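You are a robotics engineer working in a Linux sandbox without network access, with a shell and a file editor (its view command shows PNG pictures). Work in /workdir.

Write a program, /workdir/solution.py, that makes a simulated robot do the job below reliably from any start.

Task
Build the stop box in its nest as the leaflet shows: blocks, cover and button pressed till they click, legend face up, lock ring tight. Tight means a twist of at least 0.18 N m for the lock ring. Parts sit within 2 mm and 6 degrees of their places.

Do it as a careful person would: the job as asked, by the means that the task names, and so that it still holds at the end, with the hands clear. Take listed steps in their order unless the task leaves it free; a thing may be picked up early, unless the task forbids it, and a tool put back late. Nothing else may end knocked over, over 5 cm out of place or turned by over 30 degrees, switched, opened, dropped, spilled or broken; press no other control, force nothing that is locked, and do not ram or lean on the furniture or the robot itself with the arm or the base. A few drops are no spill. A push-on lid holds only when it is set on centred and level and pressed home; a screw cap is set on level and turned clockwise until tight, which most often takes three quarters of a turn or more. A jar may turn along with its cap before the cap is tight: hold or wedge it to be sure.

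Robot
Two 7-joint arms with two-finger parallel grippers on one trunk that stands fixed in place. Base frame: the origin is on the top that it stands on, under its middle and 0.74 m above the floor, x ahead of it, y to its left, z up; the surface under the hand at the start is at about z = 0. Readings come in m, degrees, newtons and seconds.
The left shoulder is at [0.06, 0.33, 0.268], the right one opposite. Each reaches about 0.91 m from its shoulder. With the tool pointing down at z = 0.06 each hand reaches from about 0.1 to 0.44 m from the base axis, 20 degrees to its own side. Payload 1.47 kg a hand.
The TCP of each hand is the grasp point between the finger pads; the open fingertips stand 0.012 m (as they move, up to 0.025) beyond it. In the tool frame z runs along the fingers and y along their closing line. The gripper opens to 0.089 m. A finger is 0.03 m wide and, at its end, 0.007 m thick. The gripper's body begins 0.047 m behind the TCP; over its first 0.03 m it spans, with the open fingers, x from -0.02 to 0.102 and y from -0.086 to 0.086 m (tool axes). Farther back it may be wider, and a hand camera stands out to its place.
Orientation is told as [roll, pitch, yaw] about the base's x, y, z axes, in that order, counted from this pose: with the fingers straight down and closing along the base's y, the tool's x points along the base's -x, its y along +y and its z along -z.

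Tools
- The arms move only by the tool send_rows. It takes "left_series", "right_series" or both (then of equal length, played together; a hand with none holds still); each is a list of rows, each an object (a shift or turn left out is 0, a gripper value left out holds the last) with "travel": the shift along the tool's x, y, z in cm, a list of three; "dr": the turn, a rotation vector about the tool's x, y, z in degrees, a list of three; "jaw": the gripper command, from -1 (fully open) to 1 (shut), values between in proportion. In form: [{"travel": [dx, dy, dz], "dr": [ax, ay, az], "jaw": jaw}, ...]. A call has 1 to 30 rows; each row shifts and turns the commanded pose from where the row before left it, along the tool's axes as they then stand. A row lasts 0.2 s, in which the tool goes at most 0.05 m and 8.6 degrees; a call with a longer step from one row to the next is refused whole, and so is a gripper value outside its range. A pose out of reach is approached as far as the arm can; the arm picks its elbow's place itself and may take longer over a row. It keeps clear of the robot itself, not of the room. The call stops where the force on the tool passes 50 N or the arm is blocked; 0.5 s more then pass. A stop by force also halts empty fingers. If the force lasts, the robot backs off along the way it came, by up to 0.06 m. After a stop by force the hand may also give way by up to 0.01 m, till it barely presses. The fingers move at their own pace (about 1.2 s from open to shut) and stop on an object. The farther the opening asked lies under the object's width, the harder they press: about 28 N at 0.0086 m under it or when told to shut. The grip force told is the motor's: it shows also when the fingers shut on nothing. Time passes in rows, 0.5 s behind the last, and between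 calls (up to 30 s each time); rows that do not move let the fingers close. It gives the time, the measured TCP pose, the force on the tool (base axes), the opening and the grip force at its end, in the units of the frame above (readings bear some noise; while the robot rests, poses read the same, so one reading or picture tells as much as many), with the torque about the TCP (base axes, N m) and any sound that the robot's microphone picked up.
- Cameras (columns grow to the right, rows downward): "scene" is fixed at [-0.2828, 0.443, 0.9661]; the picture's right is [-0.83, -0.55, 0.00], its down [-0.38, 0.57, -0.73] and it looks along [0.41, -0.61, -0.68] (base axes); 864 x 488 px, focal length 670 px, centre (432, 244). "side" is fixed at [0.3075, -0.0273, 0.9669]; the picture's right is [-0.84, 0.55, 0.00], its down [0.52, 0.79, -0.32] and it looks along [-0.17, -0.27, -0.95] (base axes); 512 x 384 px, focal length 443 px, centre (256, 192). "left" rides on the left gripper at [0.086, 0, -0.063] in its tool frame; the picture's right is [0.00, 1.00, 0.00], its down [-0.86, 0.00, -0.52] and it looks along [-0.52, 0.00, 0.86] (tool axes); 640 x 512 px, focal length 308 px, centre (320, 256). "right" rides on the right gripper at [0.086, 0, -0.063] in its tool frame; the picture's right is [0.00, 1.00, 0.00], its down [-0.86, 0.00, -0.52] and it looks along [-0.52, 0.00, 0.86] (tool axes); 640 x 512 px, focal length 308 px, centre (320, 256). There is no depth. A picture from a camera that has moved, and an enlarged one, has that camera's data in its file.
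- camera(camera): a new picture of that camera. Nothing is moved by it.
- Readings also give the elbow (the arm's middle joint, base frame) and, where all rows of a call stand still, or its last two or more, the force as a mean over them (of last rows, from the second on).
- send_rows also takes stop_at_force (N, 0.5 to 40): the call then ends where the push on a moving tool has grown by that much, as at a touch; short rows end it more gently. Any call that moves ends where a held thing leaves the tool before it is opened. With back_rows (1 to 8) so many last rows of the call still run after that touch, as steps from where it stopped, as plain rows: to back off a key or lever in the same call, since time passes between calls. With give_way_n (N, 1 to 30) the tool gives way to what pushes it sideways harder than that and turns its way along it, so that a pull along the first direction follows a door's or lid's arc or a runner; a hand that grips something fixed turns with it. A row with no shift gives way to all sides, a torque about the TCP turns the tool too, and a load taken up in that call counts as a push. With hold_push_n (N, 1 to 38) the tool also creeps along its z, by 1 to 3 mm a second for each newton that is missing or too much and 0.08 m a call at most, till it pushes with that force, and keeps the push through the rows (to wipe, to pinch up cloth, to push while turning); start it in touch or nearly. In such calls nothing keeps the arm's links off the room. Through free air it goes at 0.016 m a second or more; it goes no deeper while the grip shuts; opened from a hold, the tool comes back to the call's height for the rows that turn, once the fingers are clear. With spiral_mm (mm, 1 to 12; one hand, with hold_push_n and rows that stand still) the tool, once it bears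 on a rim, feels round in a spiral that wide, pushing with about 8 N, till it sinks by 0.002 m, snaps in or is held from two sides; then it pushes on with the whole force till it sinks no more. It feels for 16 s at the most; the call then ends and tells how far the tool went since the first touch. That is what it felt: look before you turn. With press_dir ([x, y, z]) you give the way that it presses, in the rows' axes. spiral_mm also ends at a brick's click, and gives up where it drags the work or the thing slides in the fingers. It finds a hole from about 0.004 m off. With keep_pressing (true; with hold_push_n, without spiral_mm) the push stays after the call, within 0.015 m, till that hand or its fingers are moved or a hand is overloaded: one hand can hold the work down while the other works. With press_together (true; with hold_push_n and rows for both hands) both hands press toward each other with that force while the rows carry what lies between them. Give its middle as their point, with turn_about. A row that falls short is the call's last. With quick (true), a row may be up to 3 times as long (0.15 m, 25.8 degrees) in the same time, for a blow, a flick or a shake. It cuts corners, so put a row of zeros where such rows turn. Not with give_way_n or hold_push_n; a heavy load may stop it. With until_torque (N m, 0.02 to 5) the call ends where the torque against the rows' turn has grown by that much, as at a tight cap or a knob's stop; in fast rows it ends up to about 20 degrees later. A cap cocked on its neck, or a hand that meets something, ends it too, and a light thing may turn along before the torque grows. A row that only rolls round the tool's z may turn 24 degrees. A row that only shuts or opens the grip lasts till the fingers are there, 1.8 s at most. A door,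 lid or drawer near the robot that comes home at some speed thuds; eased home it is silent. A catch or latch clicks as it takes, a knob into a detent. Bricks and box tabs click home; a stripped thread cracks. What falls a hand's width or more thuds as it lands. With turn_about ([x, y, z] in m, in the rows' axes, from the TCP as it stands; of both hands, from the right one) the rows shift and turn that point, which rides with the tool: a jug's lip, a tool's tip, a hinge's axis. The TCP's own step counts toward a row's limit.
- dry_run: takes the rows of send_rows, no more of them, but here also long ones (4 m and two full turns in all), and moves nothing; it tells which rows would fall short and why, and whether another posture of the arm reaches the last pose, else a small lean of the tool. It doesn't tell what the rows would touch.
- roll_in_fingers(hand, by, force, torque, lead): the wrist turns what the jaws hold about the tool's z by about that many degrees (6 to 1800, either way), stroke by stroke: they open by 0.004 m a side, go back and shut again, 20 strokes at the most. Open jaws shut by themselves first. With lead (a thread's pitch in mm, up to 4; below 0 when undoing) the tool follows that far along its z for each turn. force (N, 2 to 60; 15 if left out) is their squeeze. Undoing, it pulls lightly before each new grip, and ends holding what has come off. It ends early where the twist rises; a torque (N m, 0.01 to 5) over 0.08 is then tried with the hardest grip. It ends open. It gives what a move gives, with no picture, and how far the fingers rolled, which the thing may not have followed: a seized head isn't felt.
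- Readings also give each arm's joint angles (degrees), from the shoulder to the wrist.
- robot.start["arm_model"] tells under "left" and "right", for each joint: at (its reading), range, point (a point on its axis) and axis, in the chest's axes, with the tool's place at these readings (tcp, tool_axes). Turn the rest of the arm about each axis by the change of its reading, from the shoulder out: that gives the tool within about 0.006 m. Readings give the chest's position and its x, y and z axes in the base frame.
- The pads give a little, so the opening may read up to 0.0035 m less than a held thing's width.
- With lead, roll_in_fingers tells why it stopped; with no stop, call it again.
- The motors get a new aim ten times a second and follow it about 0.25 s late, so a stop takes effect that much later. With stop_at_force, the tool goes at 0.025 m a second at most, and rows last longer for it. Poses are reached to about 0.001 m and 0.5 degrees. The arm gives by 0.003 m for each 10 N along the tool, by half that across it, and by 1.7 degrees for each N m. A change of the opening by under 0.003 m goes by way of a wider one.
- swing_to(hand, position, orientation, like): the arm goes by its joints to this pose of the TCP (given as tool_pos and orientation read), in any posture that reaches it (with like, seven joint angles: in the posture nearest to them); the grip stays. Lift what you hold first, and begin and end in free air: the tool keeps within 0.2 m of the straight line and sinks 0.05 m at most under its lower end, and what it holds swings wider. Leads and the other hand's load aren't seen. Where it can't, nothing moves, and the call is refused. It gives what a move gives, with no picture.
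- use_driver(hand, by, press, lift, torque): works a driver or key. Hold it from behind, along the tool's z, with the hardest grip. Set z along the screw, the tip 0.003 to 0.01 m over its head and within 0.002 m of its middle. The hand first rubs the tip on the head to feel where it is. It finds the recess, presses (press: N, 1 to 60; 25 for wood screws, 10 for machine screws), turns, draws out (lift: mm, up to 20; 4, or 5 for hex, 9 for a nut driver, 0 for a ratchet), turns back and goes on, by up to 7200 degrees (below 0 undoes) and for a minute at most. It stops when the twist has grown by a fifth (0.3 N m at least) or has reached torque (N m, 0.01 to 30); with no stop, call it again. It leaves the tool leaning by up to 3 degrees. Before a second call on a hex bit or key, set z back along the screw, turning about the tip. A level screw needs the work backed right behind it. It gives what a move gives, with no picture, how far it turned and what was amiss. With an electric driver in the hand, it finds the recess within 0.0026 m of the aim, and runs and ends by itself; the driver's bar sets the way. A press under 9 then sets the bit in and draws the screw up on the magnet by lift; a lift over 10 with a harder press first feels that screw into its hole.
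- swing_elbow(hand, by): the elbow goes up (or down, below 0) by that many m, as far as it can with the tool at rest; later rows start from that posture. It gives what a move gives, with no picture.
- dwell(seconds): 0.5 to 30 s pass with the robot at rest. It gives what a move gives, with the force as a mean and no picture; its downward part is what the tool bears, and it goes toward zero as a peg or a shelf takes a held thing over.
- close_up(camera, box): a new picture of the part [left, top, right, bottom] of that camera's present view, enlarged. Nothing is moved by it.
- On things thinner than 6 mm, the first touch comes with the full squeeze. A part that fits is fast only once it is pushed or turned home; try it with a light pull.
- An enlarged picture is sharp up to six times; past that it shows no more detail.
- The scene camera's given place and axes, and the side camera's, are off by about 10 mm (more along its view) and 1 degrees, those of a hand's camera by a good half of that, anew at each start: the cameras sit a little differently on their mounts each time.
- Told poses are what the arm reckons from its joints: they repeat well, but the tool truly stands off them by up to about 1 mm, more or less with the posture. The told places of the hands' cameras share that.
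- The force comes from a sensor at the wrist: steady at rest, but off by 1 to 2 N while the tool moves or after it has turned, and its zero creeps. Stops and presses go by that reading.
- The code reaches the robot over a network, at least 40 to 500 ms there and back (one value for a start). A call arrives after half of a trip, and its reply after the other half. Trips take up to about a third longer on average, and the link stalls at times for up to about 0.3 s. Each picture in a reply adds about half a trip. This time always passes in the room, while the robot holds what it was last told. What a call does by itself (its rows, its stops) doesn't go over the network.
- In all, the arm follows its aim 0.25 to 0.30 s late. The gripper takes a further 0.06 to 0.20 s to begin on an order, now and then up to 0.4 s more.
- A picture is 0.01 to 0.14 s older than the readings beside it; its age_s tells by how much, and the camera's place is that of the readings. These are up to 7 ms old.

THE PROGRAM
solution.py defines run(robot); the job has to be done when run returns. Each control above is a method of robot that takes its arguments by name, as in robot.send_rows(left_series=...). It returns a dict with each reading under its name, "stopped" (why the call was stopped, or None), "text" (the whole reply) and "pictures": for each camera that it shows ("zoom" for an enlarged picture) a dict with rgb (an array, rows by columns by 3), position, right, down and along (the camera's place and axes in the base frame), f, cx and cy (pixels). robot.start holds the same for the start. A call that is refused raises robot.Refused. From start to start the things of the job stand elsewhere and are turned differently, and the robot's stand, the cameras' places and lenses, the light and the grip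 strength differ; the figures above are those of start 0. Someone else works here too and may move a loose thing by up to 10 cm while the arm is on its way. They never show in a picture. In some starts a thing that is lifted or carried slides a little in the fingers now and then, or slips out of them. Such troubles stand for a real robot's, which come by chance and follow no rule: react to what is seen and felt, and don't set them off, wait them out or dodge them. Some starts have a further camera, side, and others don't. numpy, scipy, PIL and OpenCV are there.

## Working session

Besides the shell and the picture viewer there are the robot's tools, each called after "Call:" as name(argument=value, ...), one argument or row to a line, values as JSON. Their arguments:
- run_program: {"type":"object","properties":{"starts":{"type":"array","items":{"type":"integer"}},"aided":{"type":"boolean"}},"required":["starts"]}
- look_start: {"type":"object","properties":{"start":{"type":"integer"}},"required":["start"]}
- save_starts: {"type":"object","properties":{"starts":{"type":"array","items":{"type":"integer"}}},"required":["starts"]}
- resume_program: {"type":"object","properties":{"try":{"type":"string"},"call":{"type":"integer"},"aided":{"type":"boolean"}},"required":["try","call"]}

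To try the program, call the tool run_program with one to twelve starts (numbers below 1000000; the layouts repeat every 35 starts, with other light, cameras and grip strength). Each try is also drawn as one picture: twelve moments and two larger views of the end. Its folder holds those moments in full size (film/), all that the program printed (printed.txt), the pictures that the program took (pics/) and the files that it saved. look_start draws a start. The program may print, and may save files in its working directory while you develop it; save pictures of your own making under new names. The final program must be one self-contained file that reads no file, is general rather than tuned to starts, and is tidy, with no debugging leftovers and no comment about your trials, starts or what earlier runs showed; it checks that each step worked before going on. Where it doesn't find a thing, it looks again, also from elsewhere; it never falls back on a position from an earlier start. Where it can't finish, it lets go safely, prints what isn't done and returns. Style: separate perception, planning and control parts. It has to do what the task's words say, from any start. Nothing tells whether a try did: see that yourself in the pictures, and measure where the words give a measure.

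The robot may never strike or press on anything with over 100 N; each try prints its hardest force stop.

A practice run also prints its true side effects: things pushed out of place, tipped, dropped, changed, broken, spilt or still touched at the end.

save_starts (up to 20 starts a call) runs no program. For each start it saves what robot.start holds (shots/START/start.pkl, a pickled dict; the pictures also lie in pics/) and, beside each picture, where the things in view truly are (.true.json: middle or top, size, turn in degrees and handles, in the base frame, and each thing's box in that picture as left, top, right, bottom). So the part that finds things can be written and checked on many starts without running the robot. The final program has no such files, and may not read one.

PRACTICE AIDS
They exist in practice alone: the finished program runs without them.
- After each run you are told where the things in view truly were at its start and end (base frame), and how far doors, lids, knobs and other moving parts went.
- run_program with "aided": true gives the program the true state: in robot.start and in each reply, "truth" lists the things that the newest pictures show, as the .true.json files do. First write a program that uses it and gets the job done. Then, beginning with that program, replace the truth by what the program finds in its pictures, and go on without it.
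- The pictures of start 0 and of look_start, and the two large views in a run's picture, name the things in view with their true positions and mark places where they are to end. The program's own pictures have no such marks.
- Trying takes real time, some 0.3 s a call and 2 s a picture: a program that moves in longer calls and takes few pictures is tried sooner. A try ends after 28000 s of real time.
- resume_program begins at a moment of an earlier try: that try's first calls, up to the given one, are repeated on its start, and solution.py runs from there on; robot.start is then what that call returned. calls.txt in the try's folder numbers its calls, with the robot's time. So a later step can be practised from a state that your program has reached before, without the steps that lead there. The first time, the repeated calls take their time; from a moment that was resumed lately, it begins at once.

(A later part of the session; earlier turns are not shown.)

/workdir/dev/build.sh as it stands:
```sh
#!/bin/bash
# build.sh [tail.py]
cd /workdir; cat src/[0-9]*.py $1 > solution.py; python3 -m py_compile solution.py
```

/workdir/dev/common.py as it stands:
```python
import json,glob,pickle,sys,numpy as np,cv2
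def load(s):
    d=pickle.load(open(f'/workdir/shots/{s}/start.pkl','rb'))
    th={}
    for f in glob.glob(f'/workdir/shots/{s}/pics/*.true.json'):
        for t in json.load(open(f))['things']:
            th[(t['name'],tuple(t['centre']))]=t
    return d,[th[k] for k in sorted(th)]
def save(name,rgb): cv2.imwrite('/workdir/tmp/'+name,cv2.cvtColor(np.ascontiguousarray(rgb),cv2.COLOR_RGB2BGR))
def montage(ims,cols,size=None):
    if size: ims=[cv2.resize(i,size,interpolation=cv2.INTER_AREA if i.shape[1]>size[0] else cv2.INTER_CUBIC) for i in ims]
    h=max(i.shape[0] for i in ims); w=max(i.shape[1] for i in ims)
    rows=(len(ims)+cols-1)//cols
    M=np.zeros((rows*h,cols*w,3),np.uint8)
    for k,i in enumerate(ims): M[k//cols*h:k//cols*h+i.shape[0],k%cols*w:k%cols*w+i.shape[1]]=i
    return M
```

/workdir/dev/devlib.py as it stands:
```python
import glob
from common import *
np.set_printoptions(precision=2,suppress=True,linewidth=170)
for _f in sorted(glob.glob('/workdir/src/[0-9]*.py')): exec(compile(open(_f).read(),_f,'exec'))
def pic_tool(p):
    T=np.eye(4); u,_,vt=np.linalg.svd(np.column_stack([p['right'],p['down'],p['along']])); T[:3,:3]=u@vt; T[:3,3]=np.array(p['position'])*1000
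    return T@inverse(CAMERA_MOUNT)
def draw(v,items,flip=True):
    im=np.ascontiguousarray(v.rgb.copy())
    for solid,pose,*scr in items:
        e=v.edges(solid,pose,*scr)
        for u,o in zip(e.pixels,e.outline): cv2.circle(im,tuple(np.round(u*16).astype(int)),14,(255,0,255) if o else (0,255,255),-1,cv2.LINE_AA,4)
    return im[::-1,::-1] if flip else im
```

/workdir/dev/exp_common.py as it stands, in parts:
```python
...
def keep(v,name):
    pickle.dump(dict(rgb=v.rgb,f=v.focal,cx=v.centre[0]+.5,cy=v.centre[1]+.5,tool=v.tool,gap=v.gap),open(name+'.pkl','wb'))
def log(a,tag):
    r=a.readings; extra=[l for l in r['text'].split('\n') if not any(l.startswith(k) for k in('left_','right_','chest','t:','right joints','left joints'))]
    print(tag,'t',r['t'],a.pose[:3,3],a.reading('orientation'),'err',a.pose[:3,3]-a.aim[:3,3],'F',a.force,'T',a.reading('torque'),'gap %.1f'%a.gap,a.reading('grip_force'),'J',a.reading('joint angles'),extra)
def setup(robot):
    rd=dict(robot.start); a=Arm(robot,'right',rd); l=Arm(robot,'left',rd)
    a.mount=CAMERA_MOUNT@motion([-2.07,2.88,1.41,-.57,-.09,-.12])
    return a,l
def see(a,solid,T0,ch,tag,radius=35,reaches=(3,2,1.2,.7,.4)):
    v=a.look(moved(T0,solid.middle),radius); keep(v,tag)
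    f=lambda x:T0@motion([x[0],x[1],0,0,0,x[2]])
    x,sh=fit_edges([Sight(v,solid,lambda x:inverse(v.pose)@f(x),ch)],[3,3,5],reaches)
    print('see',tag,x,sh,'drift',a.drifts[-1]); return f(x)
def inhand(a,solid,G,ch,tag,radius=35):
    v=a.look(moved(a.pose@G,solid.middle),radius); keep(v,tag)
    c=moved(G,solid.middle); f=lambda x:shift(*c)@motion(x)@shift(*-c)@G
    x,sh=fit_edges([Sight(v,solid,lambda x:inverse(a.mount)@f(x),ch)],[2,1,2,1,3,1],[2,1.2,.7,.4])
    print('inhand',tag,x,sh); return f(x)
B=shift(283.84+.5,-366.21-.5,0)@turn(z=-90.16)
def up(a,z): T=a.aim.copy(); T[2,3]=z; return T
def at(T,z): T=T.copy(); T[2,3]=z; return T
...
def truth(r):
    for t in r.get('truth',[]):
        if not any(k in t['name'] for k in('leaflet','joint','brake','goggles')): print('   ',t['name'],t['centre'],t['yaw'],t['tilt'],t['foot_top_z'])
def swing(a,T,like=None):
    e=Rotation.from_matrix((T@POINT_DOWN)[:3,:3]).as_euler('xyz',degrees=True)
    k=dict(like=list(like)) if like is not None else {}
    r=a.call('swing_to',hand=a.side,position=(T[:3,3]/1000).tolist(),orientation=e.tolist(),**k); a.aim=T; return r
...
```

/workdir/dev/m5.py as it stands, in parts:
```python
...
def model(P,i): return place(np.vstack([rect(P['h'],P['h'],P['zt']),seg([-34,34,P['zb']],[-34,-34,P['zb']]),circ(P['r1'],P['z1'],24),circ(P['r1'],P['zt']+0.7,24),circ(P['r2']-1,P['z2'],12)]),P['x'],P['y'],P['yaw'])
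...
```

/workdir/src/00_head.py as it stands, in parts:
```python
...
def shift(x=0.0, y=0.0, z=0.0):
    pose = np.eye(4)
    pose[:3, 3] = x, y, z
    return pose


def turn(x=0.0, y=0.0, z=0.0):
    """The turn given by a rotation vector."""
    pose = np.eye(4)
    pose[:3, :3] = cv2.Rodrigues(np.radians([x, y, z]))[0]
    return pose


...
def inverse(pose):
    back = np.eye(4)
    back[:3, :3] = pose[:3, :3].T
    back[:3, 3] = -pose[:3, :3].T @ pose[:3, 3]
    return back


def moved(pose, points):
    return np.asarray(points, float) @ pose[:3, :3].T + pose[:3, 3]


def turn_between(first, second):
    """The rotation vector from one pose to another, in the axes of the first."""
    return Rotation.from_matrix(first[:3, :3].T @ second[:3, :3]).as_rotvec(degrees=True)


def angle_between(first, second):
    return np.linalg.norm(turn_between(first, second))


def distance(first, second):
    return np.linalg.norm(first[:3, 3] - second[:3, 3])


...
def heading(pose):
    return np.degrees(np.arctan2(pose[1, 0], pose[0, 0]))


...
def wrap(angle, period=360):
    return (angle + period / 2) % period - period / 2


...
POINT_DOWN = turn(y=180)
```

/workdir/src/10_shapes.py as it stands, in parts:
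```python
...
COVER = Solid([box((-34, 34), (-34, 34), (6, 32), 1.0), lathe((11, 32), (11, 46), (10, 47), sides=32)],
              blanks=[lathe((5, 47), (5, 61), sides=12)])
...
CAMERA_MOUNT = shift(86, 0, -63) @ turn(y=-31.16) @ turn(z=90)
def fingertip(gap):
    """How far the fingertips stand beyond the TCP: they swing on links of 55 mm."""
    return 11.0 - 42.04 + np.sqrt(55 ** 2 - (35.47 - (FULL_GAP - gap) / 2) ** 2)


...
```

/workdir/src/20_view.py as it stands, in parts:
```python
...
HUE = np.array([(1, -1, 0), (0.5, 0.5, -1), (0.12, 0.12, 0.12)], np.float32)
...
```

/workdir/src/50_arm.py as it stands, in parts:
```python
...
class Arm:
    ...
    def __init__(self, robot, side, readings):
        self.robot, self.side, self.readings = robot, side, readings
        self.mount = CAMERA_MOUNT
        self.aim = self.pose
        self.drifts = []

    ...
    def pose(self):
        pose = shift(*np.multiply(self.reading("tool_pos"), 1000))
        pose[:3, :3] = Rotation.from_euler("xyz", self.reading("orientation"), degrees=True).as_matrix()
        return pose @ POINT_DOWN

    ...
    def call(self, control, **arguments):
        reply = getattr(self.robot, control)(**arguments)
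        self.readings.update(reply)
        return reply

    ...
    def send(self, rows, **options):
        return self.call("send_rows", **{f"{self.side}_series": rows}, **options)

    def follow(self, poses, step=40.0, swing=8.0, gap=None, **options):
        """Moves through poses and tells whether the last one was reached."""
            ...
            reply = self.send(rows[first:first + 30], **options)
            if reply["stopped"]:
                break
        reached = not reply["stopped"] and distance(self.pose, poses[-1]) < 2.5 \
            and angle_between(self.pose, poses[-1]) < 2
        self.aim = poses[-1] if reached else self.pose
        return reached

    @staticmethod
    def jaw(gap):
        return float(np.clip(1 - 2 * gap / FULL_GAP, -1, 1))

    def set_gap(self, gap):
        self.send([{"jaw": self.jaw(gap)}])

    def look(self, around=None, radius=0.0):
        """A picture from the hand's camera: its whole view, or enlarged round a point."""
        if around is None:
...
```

Call:
run_program(
  starts=[0],
  aided=true,
)

```text
start 0: the program ran to its end; ended at 32 s after 64 calls; force stops 0; side effects: none; picture: runs/008_start0/film.png
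truly, at the start (base frame, m): cable gland middle [0.176, -0.045, 0.01], turned -157.0 degrees; legend plate middle [0.308, -0.06, 0.018], turned -90.0 degrees; stop box cover middle [0.198, -0.572, 0.031], turned 65.0 degrees; lock ring middle [0.346, -0.152, 0.005], turned 32.0 degrees; mushroom button middle [0.166, -0.233, 0.014], turned 140.0 degrees; red contact block middle [0.219, -0.1, 0.022], turned 74.0 degrees; green contact block middle [0.384, -0.247, 0.022], turned 71.0 degrees; red contact block middle [0.422, -0.38, 0.022], turned -62.0 degrees; leaflet middle [0.571, -0.2, 0.133], turned -89.0 degrees; stop box base middle [0.283, -0.365, 0.021], turned -90.0 degrees; worn brake disc middle [0.233, 0.09, 0.008], turned -80.0 degrees; leaflet middle [0.572, 0.295, 0.133], turned -90.0 degrees
truly, at the end (base frame, m): cable gland middle [0.176, -0.045, 0.01], turned -157.0 degrees; legend plate middle [0.308, -0.06, 0.018], turned -90.0 degrees; stop box cover middle [0.198, -0.572, 0.031], turned 65.0 degrees; lock ring middle [0.346, -0.152, 0.005], turned 32.0 degrees; mushroom button middle [0.166, -0.233, 0.014], turned 140.0 degrees; red contact block middle [0.219, -0.1, 0.022], turned 74.0 degrees; green contact block middle [0.384, -0.247, 0.022], turned 71.0 degrees; red contact block middle [0.422, -0.38, 0.022], turned -62.0 degrees; stop box base middle [0.283, -0.365, 0.021], turned -90.0 degrees; leaflet middle [0.572, 0.295, 0.133], turned -90.0 degrees; leaflet middle [0.571, -0.2, 0.133], turned -89.0 degrees; worn brake disc middle [0.233, 0.09, 0.008], turned -80.0 degrees
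 2 (row 1: joint 2, 4 at its end (1 is at the shoulder); short by 0.01 m and 0.0 degrees; no clear posture reaches the last pose from here; it does with the tool turned by [-21.0, 21.0, 0.0] degrees about the base axes)
104 25 180 15 right hand would fall short: row 2 (row 2: the arm would meet the robot's body; short by 0.01 m and 0.0 degrees; no clear posture reaches the last pose from here; it does with the tool turned by [-10.0, 11.0, 3.0] degrees about the base axes)
104 25 180 30 every row is in reach
104 25 100 0 right hand would fall short: row 1, 2 (row 1: the arm would meet the robot's body; short by 0.02 m and 16.0 degrees; no clear posture reaches the last pose from here)
104 25 100 15 right hand would fall short: row 1, 2 (row 1: the arm would meet the robot's body; short by 0.01 m and 8.0 degrees; no clear posture reaches the last pose from here)
104 25 100 30 right hand would fall short: row 2 (row 2: the arm would meet the robot's body; short by 0.084 m and 2.0 degrees; no clear posture reaches the last pose from here)
104 25 100 45 right hand would fall short: row 2 (row 2: the arm would meet the robot's body; short by 0.059 m and 0.0 degrees; no clear posture reaches the last pose from here)
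104 50 180 0 right hand would fall short: row 1, 2 (row 1: the arm would meet the robot's body; short by 0.005 m and 0.0 degrees; no clear posture reaches the last pose from here; it does with the tool turned by [-21.0, 21.0, 0.0] degrees about the base axes)
104 50 180 15 right hand would fall short: row 2 (row 2: the arm would meet the robot's body; short by 0.006 m and 0.0 degrees; no clear posture reaches the last pose from here; it does with the tool turned by [-10.0, 11.0, 3.0] degrees about the base axes)
104 50 180 30 every row is in reach
104 50 100 0 right hand would fall short: row 1, 2 (row 1: the arm would meet the robot's body; short by 0.02 m and 16.0 degrees; no clear posture reaches the last pose from here)
104 50 100 15 right hand would fall short: row 1, 2 (row 1: the arm would meet the robot's body; short by 0.007 m and 6.0 degrees; no clear posture reaches the last pose from here)
104 50 100 30 right hand would fall short: row 2 (row 2: the arm would meet the robot's body; short by 0.083 m and 2.0 degrees; no clear posture reaches the last pose from here)
104 50 100 45 right hand would fall short: row 2 (row 2: the arm would meet the robot's body; short by 0.059 m and 0.0 degrees; no clear posture reaches the last pose from here)
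```

```bash
cd /workdir; cat runs/008_start0/printed.txt | cut -c1-420
```

```text
go t 6.4 [ 284.3 -366.   199.9] [0.3, 0.0, 89.8] err [ 0.3  0.  -0.1] F [0.9 1.7 0. ] T [-0.26, 0.12, 0.01] gap 88.7 0.1 J [-19.3, -51.9, 8.9, 161.3, 7.4, 70.7, 74.0] []
elbow t 7.3 [ 284.4 -366.1  200.3] [0.2, 0.0, 89.7] err [ 0.4 -0.1  0.3] F [0.9 1.7 0.1] T [-0.26, 0.12, 0.01] gap 88.7 0.0 J [-19.3, -52.0, 8.9, 161.3, 7.4, 70.7, 74.0] ['right hand out of reach, approached as far as the arm can: row 1']
[-0.1251, -0.2572, 0.4891]
swing t 8.4 [ 284.5 -366.3  201. ] [-0.1, -0.2, 89.7] err [ 0.5 -0.3  1. ] F [0.6 0.7 0.8] T [-0.18, 0.07, 0.0] gap 88.7 0.0 J [-11.0, -51.7, 1.5, 161.5, 1.5, 70.2, 79.7] []
[-0.1329, -0.2911, 0.491]
turn t 13.8 [ 284.  -366.3  199.9] [-0.2, 0.0, -90.0] err [ 0.  -0.3 -0.1] F [ 0.7  1.8 -0.1] T [-0.28, 0.09, 0.01] gap 88.7 0.0 J [35.0, -63.5, -35.5, 159.3, -31.7, 81.0, -67.0] []
[-0.1218, -0.4941, 0.4367]
elbow t 15.3 [ 284.  -365.9  199.6] [0.0, -0.3, -90.0] err [ 0.   0.1 -0.4] F [ 0.5  1.9 -0.1] T [-0.3, 0.06, 0.0] gap 88.7 0.1 J [-3.7, -51.9, -4.5, 161.7, -4.1, 70.1, -95.1] ['right hand out of reach, approached as far as the arm can: row 1']
[-0.1381, -0.321, 0.4901]
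turn t 20.7 [ 284.1 -365.5  199.9] [0.0, 0.3, 90.0] err [ 0.1  0.5 -0.1] F [0.7 2.  0. ] T [-0.3, 0.1, 0.0] gap 88.7 0.0 J [-48.6, -61.5, 32.7, 159.9, 28.7, 78.6, 52.3] []
[-0.075, -0.134, 0.447]
swing t 24.4 [ 283.9 -366.2  199.9] [0.1, 0.2, -89.7] err [-0.1 -0.2 -0.1] F [ 0.9  1.8 -0.3] T [-0.27, 0.11, 0.01] gap 88.7 0.1 J [-6.6, -51.9, -2.4, 161.8, -1.8, 70.0, -97.8] []
[-0.137, -0.309, 0.4901]
wait t 25.9 [ 283.8 -366.2  199.9] [0.1, 0.2, -89.8] err [-0.2 -0.2 -0.1] F [ 0.8  1.8 -0.2] T [-0.28, 0.11, 0.0] gap 88.7 0.1 J [-6.7, -51.9, -2.4, 161.8, -1.8, 70.1, -97.7] []
swing t 28.6 [ 284.2 -330.1  200.1] [0.2, 0.0, -180.0] err [ 0.2 -0.1  0.1] F [ 1.2  2.4 -0.1] T [-0.38, 0.16, 0.02] gap 88.7 0.1 J [0.0, -52.5, 0.2, 162.0, -0.1, 70.5, 0.1] []
[-0.1411, -0.33, 0.4879]
down t 29.6 [ 283.7 -330.3  130. ] [0.2, -0.2, -179.9] err [-0.3 -0.3  0. ] F [ 1.   2.3 -0.1] T [-0.35, 0.16, 0.02] gap 88.7 0.0 J [-0.1, -46.9, 0.2, 171.3, -0.1, 55.8, 0.0] []
{'stopped': None, 'text': 'every row is in reach', 'every row is in reach': '', 'truth': [{'name': 'cable gland', 'centre': [0.176, -0.045, 0.01], 'size': [0.034, 0.026, 0.021], 'yaw': -157.0, 'tilt': 0, 'foot_top_z': [0.0, 0.021]}, {'name': 'legend plate', 'centre': [0.308, -0.06, 0.018], 'size': [0.058, 0.058, 0.003], 'yaw': -90.0, 'tilt': 0, 'foot_top_z': [0.016, 0.019]}, {'name': 'stop box cover', 'centre': [0.19
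200 25 180 0 every row is in reach
200 25 100 0 every row is in reach
200 50 180 0 every row is in reach
200 50 100 0 every row is in reach
180 25 180 0 every row is in reach
180 25 100 0 every row is in reach
180 50 180 0 every row is in reach
180 50 100 0 every row is in reach
160 25 180 0 right hand would fall short: row 2 (row 2: joint 2, 4 at its end (1 is at the shoulder); short by 0.031 m and 0.0 degrees; another posture of the arm reaches the last pose)
160 25 180 15 every row is in reach
160 25 100 0 right hand would fall short: row 2 (row 2: joint 2, 4 at its end (1 is at the shoulder); short by 0.031 m and 0.0 degrees; no clear posture reaches the last pose from here; it does with the tool turned by [-12.0, 9.0, 0.0] degrees about the base axes)
160 25 100 15 every row is in reach
160 50 180 0 right hand would fall short: row 2 (row 2: joint 2, 4 at its end (1 is at the shoulder); short by 0.011 m and 0.0 degrees; another posture of the arm reaches the last pose)
160 50 180 15 every row is in reach
160 50 100 0 right hand would fall short: row 2 (row 2: joint 2, 4 at its end (1 is at the shoulder); short by 0.011 m and 0.0 degrees; another posture of the arm reaches the last pose)
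160 50 100 15 every row is in reach
140 25 180 0 right hand would fall short: row 2 (row 2: joint 2, 4 at its end (1 is at the shoulder); short by 0.056 m and 0.0 degrees; another posture of the arm reaches the last pose)
140 25 180 15 every row is in reach
140 25 100 0 right hand would fall short: row 2 (row 2: the arm would meet the robot's body; short by 0.077 m and 0.0 degrees; no clear posture reaches the last pose from here; it does with the tool turned by [-5.0, 30.0, 0.0] degrees about the base axes)
140 25 100 15 right hand would fall short: row 2 (row 2: the arm would meet the robot's body; short by 0.009 m and 0.0 degrees; no clear posture reaches the last pose from here; it does with the tool turned by [-12.0, 9.0, 3.0] degrees about the base axes)
140 25 100 30 every row is in reach
140 50 180 0 right hand would fall short: row 2 (row 2: joint 2, 4 at its end (1 is at the shoulder); short by 0.038 m and 0.0 degrees; another posture of the arm reaches the last pose)
140 50 180 15 every row is in reach
140 50 100 0 right hand would fall short: row 2 (row 2: the arm would meet the robot's body; short by 0.061 m and 0.0 degrees; no clear posture reaches the last pose from here; it does with the tool turned by [-5.0, 30.0, 0.0] degrees about the base axes)
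140 50 100 15 right hand would fall short: row 2 (row 2: the arm would meet the robot's body; short by 0.009 m and 0.0 degrees; no clear posture reaches the last pose from here; it does with the tool turned by [-12.0, 9.0, 3.0] degrees about the base axes)
140 50 100 30 every row is in reach
120 25 180 0 right hand would fall short: row 2 (row 2: joint 2, 4 at its end (1 is at the shoulder); short by 0.078 m and 0.0 degrees; no clear posture reaches the last pose from here; it does with the tool turned by [-11.0, 11.0, 0.0] degrees about the base axes)
120 25 180 15 every row is in reach
120 25 100 0 right hand would fall short: row 1, 2 (row 1: the arm would meet the robot's body; short by 0.011 m and 10.0 degrees; no clear posture reaches the last pose from here)
120 25 100 15 right hand would fall short: row 2 (row 2: the arm would meet the robot's body; short by 0.068 m and 0.0 degrees; no clear posture reaches the last pose from here)
120 25 100 30 right hand would fall short: row 2 (row 2: the arm would meet the robot's body; short by 0.054 m and 0.0 degrees; no clear posture reaches the last pose from here)
120 25 100 45 right hand would fall short: row 2 (row 2: the arm would meet the robot's body; short by 0.039 m and 0.0 degrees; no clear posture reaches the last pose from here; it does with the tool turned by [-4.0, 30.0, 4.0] degrees about the base axes)
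120 50 180 0 right hand would fall short: row 2 (row 2: joint 2, 4 at its end (1 is at the shoulder); short by 0.059 m and 0.0 degrees; no clear posture reaches the last pose from here; it does with the tool turned by [-11.0, 11.0, 0.0] degrees about the base axes)
120 50 180 15 every row is in reach
120 50 100 0 right hand would fall short: row 1, 2 (row 1: the arm would meet the robot's body; short by 0.01 m and 9.0 degrees; no clear posture reaches the last pose from here)
120 50 100 15 right hand would fall short: row 2 (row 2: the arm would meet the robot's body; short by 0.062 m and 0.0 degrees; no clear posture reaches the last pose from here)
120 50 100 30 right hand would fall short: row 2 (row 2: the arm would meet the robot's body; short by 0.031 m and 0.0 degrees; no clear posture reaches the last pose from here)
120 50 100 45 right hand would fall short: row 2 (row 2: the arm would meet the robot's body; short by 0.018 m and 0.0 degrees; no clear posture reaches the last pose from here; it does with the tool turned by [-4.0, 30.0, 4.0] degrees about the base axes)
104 25 180 0 right hand would fall short: row 1, 2 (row 1: joint 2, 4 at its end (1 is at the shoulder); short by 0.01 m and 0.0 degrees; no clear posture reaches the last pose from here; it does with the tool turned by [-21.0, 21.0, 0.0] degrees about the base axes)
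104 25 180 15 right hand would fall short: row 2 (row 2: the arm would meet the robot's body; short by 0.01 m and 0.0 degrees; no clear posture reaches the last pose from here; it does with the tool turned by [-10.0, 11.0, 3.0] degrees about the base axes)
104 25 180 30 every row is in reach
104 25 100 0 right hand would fall short: row 1, 2 (row 1: the arm would meet the robot's body; short by 0.02 m and 16.0 degrees; no clear posture reaches the last pose from here)
104 25 100 15 right hand would fall short: row 1, 2 (row 1: the arm would meet the robot's body; short by 0.01 m and 8.0 degrees; no clear posture reaches the last pose from here)
104 25 100 30 right hand would fall short: row 2 (row 2: the arm would meet the robot's body; short by 0.084 m and 2.0 degrees; no clear posture reaches the last pose from here)
104 25 100 45 right hand would fall short: row 2 (row 2: the arm would meet the robot's body; short by 0.059 m and 0.0 degrees; no clear posture reaches the last pose from here)
104 50 180 0 right hand would fall short: row 1, 2 (row 1: the arm would meet the robot's body; short by 0.005 m and 0.0 degrees; no clear posture reaches the last pose from here; it does with the tool turned by [-21.0, 21.0, 0.0] degrees about the base axes)
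104 50 180 15 right hand would fall short: row 2 (row 2: the arm would meet the robot's body; short by 0.006 m and 0.0 degrees; no clear posture reaches the last pose from here; it does with the tool turned by [-10.0, 11.0, 3.0] degrees about the base axes)
104 50 180 30 every row is in reach
104 50 100 0 right hand would fall short: row 1, 2 (row 1: the arm would meet the robot's body; short by 0.02 m and 16.0 degrees; no clear posture reaches the last pose from here)
104 50 100 15 right hand would fall short: row 1, 2 (row 1: the arm would meet the robot's body; short by 0.007 m and 6.0 degrees; no clear posture reaches the last pose from here)
104 50 100 30 right hand would fall short: row 2 (row 2: the arm would meet the robot's body; short by 0.083 m and 2.0 degrees; no clear posture reaches the last pose from here)
104 50 100 45 right hand would fall short: row 2 (row 2: the arm would meet the robot's body; short by 0.059 m and 0.0 degrees; no clear posture reaches the last pose from here)
```

```bash
cd /workdir; head -1 runs/007_start0/printed.txt; cd dev; python3 - <<'E'
from common import *
rows=[]
for s in range(35):
    d,th=load(s)
    nest=[t for t in th if t['name']=='stop box base']
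    for t in th:
        if any(k in t['name'] for k in('contact','gland','stop box cover','ring','button')) and 'O-ring' not in t['name'] and 'bearing' not in t['name']:
            c=np.array(t['centre'][:2])*1000
            r=np.hypot(*(c-(60,-330))); l=np.hypot(*(c-(60,330))); p=np.hypot(*c); az=np.degrees(np.arctan2(c[1]+330,c[0]-60))
            if r<185 or r>600 or p<190: rows.append((r,s,t['name'],c,t['yaw'],az,l,p,nest[0]['centre'][:2] if nest else None))
for r in sorted(rows,key=lambda r:r[0]): print('r %.0f s%d %s %s yaw %.0f az %.0f left %.0f pole %.0f'%r[:-1],r[-1])
E
```

```text
['stopped', 'text', 't', 'left_tool_pos', 'left_orientation', 'left_contact_force', 'left_torque', 'left_finger_gap', 'left_grip_force', 'left_joint angles', 'left_elbow', 'right_tool_pos', 'right_orientation', 'right_contact_force', 'right_torque', 'right_finger_gap', 'right_grip_force', 'right_joint angles', 'right_elbow', "right joints allow a turn about the tool's z of", 'chest position', 'chest axes', 'truth', 'pictures', 'arm_model']
r 104 s11 red contact block [ 164. -340.] yaw 5 az -5 left 678 pole 377 [0.333, -0.365]
r 111 s33 green contact block [ 123. -239.] yaw -2 az 55 left 572 pole 269 [0.333, -0.365]
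r 119 s19 red contact block [ 172. -370.] yaw -8 az -20 left 709 pole 408 [0.333, -0.365]
r 123 s20 cable gland [ 174. -375.] yaw -138 az -22 left 714 pole 413 [0.333, -0.365]
r 123 s34 green contact block [ 183. -335.] yaw 94 az -2 left 676 pole 382 [0.333, -0.365]
r 124 s31 stop box cover [  96. -211.] yaw -41 az 73 left 542 pole 232 [0.233, -0.165]
r 127 s17 stop box cover [ 182. -293.] yaw -154 az 17 left 635 pole 345 [0.333, -0.365]
r 129 s31 mushroom button [ 187. -354.] yaw 144 az -11 left 696 pole 400 [0.233, -0.165]
r 130 s16 mushroom button [  62. -200.] yaw 73 az 89 left 530 pole 209 [0.283, -0.115]
r 131 s14 stop box cover [ 188. -303.] yaw -10 az 12 left 646 pole 357 [0.233, -0.165]
r 133 s30 mushroom button [ 164. -247.] yaw 138 az 39 left 586 pole 296 [0.233, -0.365]
r 136 s28 red contact block [ 187. -281.] yaw -172 az 21 left 624 pole 338 [0.333, -0.365]
r 138 s32 cable gland [ 196. -306.] yaw -58 az 10 left 650 pole 363 [0.333, -0.365]
r 139 s13 red contact block [ 171. -247.] yaw -128 az 37 left 588 pole 300 [0.333, -0.365]
r 141 s33 lock ring [ 196. -293.] yaw -33 az 15 left 638 pole 353 [0.333, -0.365]
r 143 s1 green contact block [ 203. -336.] yaw -154 az -2 left 681 pole 393 [0.333, -0.365]
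r 144 s0 mushroom button [ 166. -233.] yaw 140 az 42 left 573 pole 286 [0.283, -0.365]
r 145 s10 mushroom button [ 137. -207.] yaw 74 az 58 left 542 pole 248 [0.283, -0.115]
r 149 s18 cable gland [ 205. -295.] yaw 9 az 14 left 642 pole 359 [0.333, -0.365]
r 150 s6 green contact block [ 187. -250.] yaw 130 az 32 left 594 pole 312 [0.333, -0.365]
r 152 s18 lock ring [ 206. -371.] yaw 134 az -16 left 716 pole 424 [0.333, -0.365]
r 152 s4 red contact block [ 212. -321.] yaw -15 az 3 left 669 pole 385 [0.333, -0.365]
r 156 s25 stop box cover [ 212. -294.] yaw -63 az 13 left 642 pole 362 [0.333, -0.365]
r 156 s13 stop box cover [ 216. -340.] yaw 14 az -4 left 688 pole 403 [0.333, -0.365]
r 157 s28 red contact block [ 164. -213.] yaw -88 az 48 left 553 pole 269 [0.333, -0.365]
r 158 s5 mushroom button [ 194. -246.] yaw 24 az 32 left 591 pole 313 [0.233, -0.365]
r 160 s14 green contact block [  83. -172.] yaw 64 az 82 left 503 pole 191 [0.233, -0.165]
r 162 s12 lock ring [ 128. -477.] yaw -71 az -65 left 810 pole 494 [0.333, -0.365]
r 163 s8 red contact block [ 199. -244.] yaw 113 az 32 left 591 pole 315 [0.333, -0.365]
r 164 s18 red contact block [ 197. -240.] yaw 22 az 33 left 586 pole 310 [0.333, -0.365]
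r 165 s22 red contact block [ 169. -454.] yaw -170 az -49 left 792 pole 484 None
r 166 s27 stop box cover [  84. -166.] yaw -146 az 82 left 497 pole 186 [0.233, -0.165]
r 167 s21 red contact block [ 210. -404.] yaw 30 az -26 left 749 pole 455 [0.333, -0.365]
r 167 s12 red contact block [ 217. -388.] yaw -161 az -20 left 735 pole 445 [0.333, -0.365]
r 170 s30 red contact block [  76. -161.] yaw 153 az 85 left 491 pole 178 [0.233, -0.365]
r 170 s26 cable gland [ 211. -408.] yaw -129 az -27 left 753 pole 459 None
r 172 s24 mushroom button [ 212. -249.] yaw 91 az 28 left 599 pole 327 [0.333, -0.365]
r 173 s20 red contact block [ 233. -324.] yaw 83 az 2 left 676 pole 399 [0.333, -0.365]
r 175 s20 green contact block [ 202. -228.] yaw -171 az 36 left 576 pole 305 [0.333, -0.365]
r 175 s17 red contact block [ 225. -389.] yaw 16 az -20 left 738 pole 449 [0.333, -0.365]
r 176 s22 cable gland [ 226. -388.] yaw -85 az -19 left 737 pole 449 None
r 176 s7 mushroom button [ 231. -373.] yaw -145 az -14 left 723 pole 439 [0.333, -0.365]
r 178 s8 cable gland [ 197. -444.] yaw -163 az -40 left 786 pole 486 [0.333, -0.365]
r 179 s28 cable gland [ 236. -295.] yaw 114 az 11 left 649 pole 378 [0.333, -0.365]
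r 240 s29 green contact block [ 139. -103.] yaw 110 az 71 left 440 pole 173 [0.333, -0.365]
r 246 s10 red contact block [137. -96.] yaw -23 az 72 left 433 pole 167 [0.283, -0.115]
r 276 s21 green contact block [128. -63.] yaw 173 az 76 left 399 pole 143 [0.333, -0.365]
r 286 s14 mushroom button [125. -51.] yaw 151 az 77 left 387 pole 135 [0.233, -0.165]
r 308 s0 cable gland [176. -45.] yaw -157 az 68 left 393 pole 182 [0.283, -0.365]
r 315 s23 red contact block [108. -19.] yaw -9 az 81 left 352 pole 110 [0.333, -0.365]
r 338 s27 green contact block [103.   5.] yaw 18 az 83 left 328 pole 103 [0.233, -0.165]
r 346 s9 red contact block [157.   2.] yaw 58 az 74 left 342 pole 157 [0.333, -0.365]
r 349 s31 cable gland [175.  -1.] yaw 119 az 71 left 350 pole 175 [0.233, -0.165]
r 368 s1 red contact block [160.  24.] yaw 80 az 74 left 322 pole 162 [0.333, -0.365]
r 439 s14 red contact block [103. 107.] yaw 16 az 84 left 227 pole 149 [0.233, -0.165]
r 466 s31 green contact block [ 54. 136.] yaw 77 az 91 left 194 pole 146 [0.233, -0.165]
r 505 s27 red contact block [-19. 169.] yaw -12 az 99 left 179 pole 170 [0.233, -0.165]
r 610 s16 red contact block [385. 186.] yaw -125 az 58 left 355 pole 428 [0.283, -0.115]
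r 639 s15 red contact block [277. 271.] yaw -37 az 70 left 225 pole 388 [0.283, -0.115]
r 654 s3 cable gland [406. 225.] yaw -121 az 58 left 362 pole 464 [0.283, -0.115]
```

```bash
cd /workdir; cat > src/40_chain.py <<'E'

# ======================================================================================
# Planning: postures of an arm
# ======================================================================================

class Chain:
    """The seven joints of an arm."""

    def __init__(self, model, chest):
        self.rest = np.array(model["at"])
        self.limits = np.array(model["range"]) + (3, -3)
        self.points = moved(chest, np.multiply(model["point"], 1000))
        self.axes = np.array(model["axis"]) @ chest[:3, :3].T
        self.axes /= np.linalg.norm(self.axes, axis=1, keepdims=True)
        tool = shift(*np.multiply(model["tcp"], 1000))
        tool[:3, :3] = Rotation.from_matrix(np.transpose(model["tool_axes"])).as_matrix()
        self.tool = chest @ tool
        self.foot = self.points[0, :2]

    def forward(self, joints):
        """The tool's pose, and a point on each joint's axis with its direction."""
        frame, points, axes = np.eye(4), [], []
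        for point, axis, angle in zip(self.points, self.axes, joints - self.rest):
            points.append(moved(frame, point))
            axes.append(frame[:3, :3] @ axis)
            step = turn(*axis * angle)
            step[:3, 3] = point - step[:3, :3] @ point
            frame = frame @ step
        return frame @ self.tool, np.array(points), np.array(axes)

    def bearing(self, pose):
        x, y = pose[:2, 3] - self.foot
        return np.degrees(np.arctan2(y, x))

    def posture(self, goal):
        """The joint angles for a pose, with the elbow on top; None if there are none."""
        sense, bearing = np.sign(self.axes[0, 2]), self.bearing(goal)
        joints = np.array([sense * bearing, 0, 0, 130, 0, 50, sense * wrap(bearing - heading(goal))])
        upright = 0.01 * np.eye(7)[[2, 4]]
        for _ in range(25):
            tool, points, axes = self.forward(joints)
            miss = np.r_[(goal[:3, 3] - tool[:3, 3]) / 4, tool[:3, :3] @ turn_between(tool, goal)]
            slopes = np.vstack([np.radians(np.cross(axes, tool[:3, 3] - points)).T / 4, axes.T])
            step = np.linalg.lstsq(np.vstack([slopes, upright]), np.r_[miss, -upright @ joints], rcond=None)[0]
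            before = joints
            joints = np.clip(joints + step / max(1, np.abs(step).max() / 30), *self.limits.T)
            if np.abs(joints - before).max() < 0.05:
                break
        return joints if np.linalg.norm(miss) < 0.3 else None
E
python3 - <<'E'
import re
p='/workdir/src/50_arm.py'; s=open(p).read()
s=s.replace('''        self.mount = CAMERA_MOUNT
''','''        chest = shift(*np.multiply(robot.start["chest position"], 1000))
        chest[:3, :3] = np.transpose(robot.start["chest axes"])
        self.chain = Chain(robot.start["arm_model"][side], chest)
        self.mount = CAMERA_MOUNT
''')
s=s.replace('''    @staticmethod
    def jaw(gap):''','''    def swing(self, pose, joints):
        """Goes to a pose by the joints and tells whether it got there."""
        angles = Rotation.from_matrix((pose @ POINT_DOWN)[:3, :3]).as_euler("xyz", degrees=True)
        try:
            self.call("swing_to", hand=self.side, position=(pose[:3, 3] / 1000).tolist(),
                      orientation=angles.tolist(), like=joints.tolist())
        except self.robot.Refused:
            return False
        return self.arrived(pose)

    def arrived(self, pose):
        there = distance(self.pose, pose) < 2.5 and angle_between(self.pose, pose) < 2
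        self.aim = pose if there else self.pose
        return there

    @staticmethod
    def jaw(gap):''')
open(p,'w').write(s)
E
cd dev; python3 - <<'E'
from devlib import *
import time
d,_=load(0)
ch=shift(*np.multiply(d['chest position'],1000))
def down(x,y,z,yaw): return shift(x,y,z)@turn(z=yaw)@POINT_DOWN
R=Chain(d['arm_model']['right'],ch); L=Chain(d['arm_model']['left'],ch)
t=time.time()
for T in [down(284,-366,200,90),down(284,-366,50,-90),down(240,-330,25,180),down(220,-330,25,180),shift(164,-340,50)@turn(y=30)@turn(z=185)@POINT_DOWN,shift(200,-330,50)@turn(z=40)@turn(y=25)@turn(z=180)@POINT_DOWN,down(406,225,25,0),down(406,225,200,0),down(406,225,360,0),down(300,-330,400,90),down(200,-330,400,90)]:
    print(R.posture(T),L.posture(T))
print(time.time()-t)
E
cat > e2.py <<'E'
def fly(a,T,z=150,gap=None):
    if a.pose[2,3]<z-3: a.follow([up(a,z)],gap=gap)
    elif gap is not None: a.set_gap(gap)
    H=at(T,max(z,T[2,3])); ok=a.swing(H,a.chain.posture(H)); log(a,'swing %s'%ok); assert ok
    if T[2,3]<z: a.follow([T]); log(a,'down')
def run(robot):
    a,l=setup(robot)
    fly(a,down(284,-366,130,90),130,gap=14)
    base=B@shift(-1.05,-.97)
    for name,pocket,off in [('red2',16.2,7),('green',0,0),('red1',-16.2,-7)]:
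        T=base@shift(pocket+off,0,49+fingertip(14))@turn(z=180)@POINT_DOWN
        fly(a,shift(z=12)@T,100)
        print('goal',T[:3,3])
        a.follow([shift(z=-2)@T],step=2,stop_at_force=3); log(a,'touch')
        for f in (6,10,15,20,30):
            r=a.send([{}]*4,hold_push_n=f); a.aim=a.pose; log(a,'push%d'%f)
            if 'snap' in r['text']: break
        a.send([{}]*2); log(a,'rest')
        a.follow([shift(z=30)@a.aim],step=15); log(a,'lift')
    fly(a,down(284,-366,130,90),130,gap=88.7)
    truth(a.call('camera',camera='right'))
    # cover
    T=shift(198,-572,0)@turn(z=65)
    g=shift(0,0,14+fingertip(68))@POINT_DOWN
    fly(a,shift(z=75)@T@g,160)
    r=a.call('camera',camera='right'); truth(r)
    for t in r['truth']:
        if 'box cover' in t['name']: T=shift(t['centre'][0]*1000,t['centre'][1]*1000)@turn(z=65+wrap(t['yaw']-65,90))
    fly(a,shift(z=75)@T@g,100)
    T=see(a,COVER,T,HUE,'cover',55)
    a.follow([shift(z=50)@T@g,T@g],step=10); log(a,'at')
    a.set_gap(0); log(a,'shut')
    G=inverse(a.pose)@T
    a.follow([shift(z=80)@a.aim],step=15); log(a,'lift')
    G=inhand(a,COVER,G,HUE,'cover_held',55)
    print(G)
    fly(a,down(300,-250,250,90),250)
    a.follow([shift(300,-150,280)@turn(x=80)@turn(z=90)@POINT_DOWN]); log(a,'tilt')
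    l.follow([shift(250,60,330)@turn(x=-70)@POINT_DOWN]); log(l,'left')
    keep(l.look(),'under_full')
    keep(l.look(moved(a.pose@G,(0,0,10)),60),'under')
    l.follow([down(400,250,340,0)])
    a.follow([down(300,-250,250,90)]); log(a,'back')
E
cat exp_common.py e2.py > /tmp/t.py; ./build.sh /tmp/t.py
```

```text
[ -9.16 -51.67   0.   161.67  -0.    70.    80.85] None
[ -9.12 -27.88  -0.   177.18   0.    30.69 -99.12] None
None [74.74 57.28  0.   63.82  0.   58.89 74.74]
None [76.37 55.93  0.   66.29  0.   57.78 76.36]
[ -3.28 -26.14   0.62 174.9   -1.28  61.2   -6.87] [65.5  65.87 14.56 48.28 15.69 76.49 72.64]
[ 10.29 -27.39   5.38 175.07  -9.71  55.36 -18.25] [59.29 47.59 17.4  84.36 16.11 41.57 98.86]
[  58.05   49.9    -0.     77.2    -0.     52.89 -121.94] [  16.9     5.12   -0.    151.46   -0.     23.42 -163.1 ]
[  58.05   39.52   -0.     65.49   -0.     74.98 -121.94] [  16.9   -19.04    0.    140.98   -0.     58.05 -163.1 ]
None [  16.9   -22.22    0.    117.19   -0.     85.02 -163.1 ]
[ -0.04 -43.22   0.   124.39  -0.    98.82  89.97] None
[ -0.06 -60.99   0.   130.86  -0.   110.12  89.95] None
0.0623931884765625
```

Call:
resume_program(
  try="006_start0",
  call=69,
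  aided=true,
)

```text
start 0: the program crashed; ended at 146 s after 42 calls; force stops 0; side effects: none; picture: runs/009_start0/film.png
truly, at the start (base frame, m): cable gland middle [0.176, -0.045, 0.01], turned -157.0 degrees; legend plate middle [0.308, -0.06, 0.018], turned -90.0 degrees; stop box cover middle [0.198, -0.572, 0.031], turned 65.0 degrees; lock ring middle [0.346, -0.152, 0.005], turned 32.0 degrees; mushroom button middle [0.166, -0.233, 0.014], turned 140.0 degrees; red contact block middle [0.219, -0.1, 0.022], turned 74.0 degrees; green contact block middle [0.384, -0.247, 0.022], turned 71.0 degrees; red contact block middle [0.422, -0.38, 0.022], turned -62.0 degrees; leaflet middle [0.571, -0.2, 0.133], turned -89.0 degrees; stop box base middle [0.283, -0.365, 0.021], turned -90.0 degrees; worn brake disc middle [0.233, 0.09, 0.008], turned -80.0 degrees; leaflet middle [0.572, 0.295, 0.133], turned -90.0 degrees
truly, at the end (base frame, m): cable gland middle [0.284, -0.41, 0.025], turned -90.0 degrees; legend plate middle [0.308, -0.06, 0.018], turned -90.0 degrees; stop box cover middle [0.198, -0.572, 0.031], turned 65.0 degrees; lock ring middle [0.346, -0.152, 0.005], turned 32.0 degrees; mushroom button middle [0.166, -0.233, 0.014], turned 140.0 degrees; red contact block middle [0.283, -0.381, 0.032], turned 90.0 degrees; green contact block middle [0.283, -0.365, 0.032], turned 91.0 degrees; red contact block middle [0.283, -0.349, 0.032], turned -89.0 degrees; stop box base middle [0.283, -0.365, 0.021], turned -90.0 degrees; joint cover middle [0.273, 0.225, 0.083], turned -90.0 degrees; leaflet middle [0.572, 0.295, 0.133], turned -90.0 degrees; worn brake disc middle [0.233, 0.09, 0.008], turned -80.0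 degrees; safety goggles middle [0.468, -0.88, 0.257], turned -80.0 degrees
p 88.7 0.1 J [-9.6, -46.0, 0.5, 170.9, 0.7, 55.1, 80.6] []
    cable gland [0.284, -0.41, 0.025] -90.0 2 [0.014, 0.036]
    legend plate [0.308, -0.06, 0.018] -90.0 0 [0.016, 0.019]
    lock ring [0.346, -0.152, 0.005] 32.0 0 [0.0, 0.01]
    mushroom button [0.166, -0.233, 0.014] 140.0 0 [0.0, 0.028]
    red contact block [0.283, -0.381, 0.032] 90.0 0 [0.01, 0.054]
    green contact block [0.283, -0.365, 0.032] 91.0 0 [0.01, 0.054]
    red contact block [0.283, -0.349, 0.032] -89.0 0 [0.01, 0.054]
    stop box base [0.283, -0.365, 0.021] -90.0 0 [0.006, 0.036]
swing True t 144.4 [ 198.  -572.5  160.4] [0.0, -0.3, 65.0] err [ 0.  -0.5  0.4] F [-0.2 -0.2 -0.2] T [0.04, -0.02, 0.0] gap 88.7 0.1 J [-60.8, -34.2, 0.3, 159.1, 0.5, 55.3, 54.2] []
down t 145.4 [ 197.9 -572.9  107.2] [0.1, -0.2, 65.1] err [-0.1  -0.9   0.31] F [-0.4 -0.3  0.2] T [0.05, -0.06, 0.01] gap 88.7 0.0 J [-60.6, -26.8, 0.2, 164.0, 0.3, 43.0, 54.3] []
    cable gland [0.284, -0.41, 0.025] -90.0 2 [0.014, 0.036]
    legend plate [0.308, -0.06, 0.018] -90.0 0 [0.016, 0.019]
    stop box cover [0.198, -0.572, 0.031] 65.0 0 [0.0, 0.061]
    lock ring [0.346, -0.152, 0.005] 32.0 0 [0.0, 0.01]
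    mushroom button [0.166, -0.233, 0.014] 140.0 0 [0.0, 0.028]
    red contact block [0.283, -0.381, 0.032] 90.0 0 [0.01, 0.054]
    green contact block [0.283, -0.365, 0.032] 91.0 0 [0.01, 0.054]
    red contact block [0.283, -0.349, 0.032] -89.0 0 [0.01, 0.054]
    stop box base [0.283, -0.365, 0.021] -90.0 0 [0.006, 0.036]
swing True t 146.3 [ 198.1 -571.8  107.2] [0.1, -0.2, 65.1] err [0.1  0.2  0.31] F [-0.2 -0.5 -0.1] T [0.08, -0.03, 0.01] gap 88.4 0.0 J [-60.5, -27.1, 0.3, 164.3, 0.3, 42.9, 54.4] []
Traceback (most recent call last):
  File "solution.py", line 591, in run
    T=see(a,COVER,T,HUE,'cover',55)
  File "solution.py", line 535, in see
    v=a.look(moved(T0,solid.middle),radius); keep(v,tag)
  File "solution.py", line 503, in look
    picture = self.call("close_up", camera=self.side, box=self.frame(around, radius))["pictures"]["zoom"]
                                                          ~~~~~~~~~~^^^^^^^^^^^^^^^^
  File "solution.py", line 514, in frame
    told = self.robot.start["pictures"][self.side]
           ~~~~~~~~~~~~~~~~~~~~~~~~~~~~^^^^^^^^^^^
KeyError: 'right'
```

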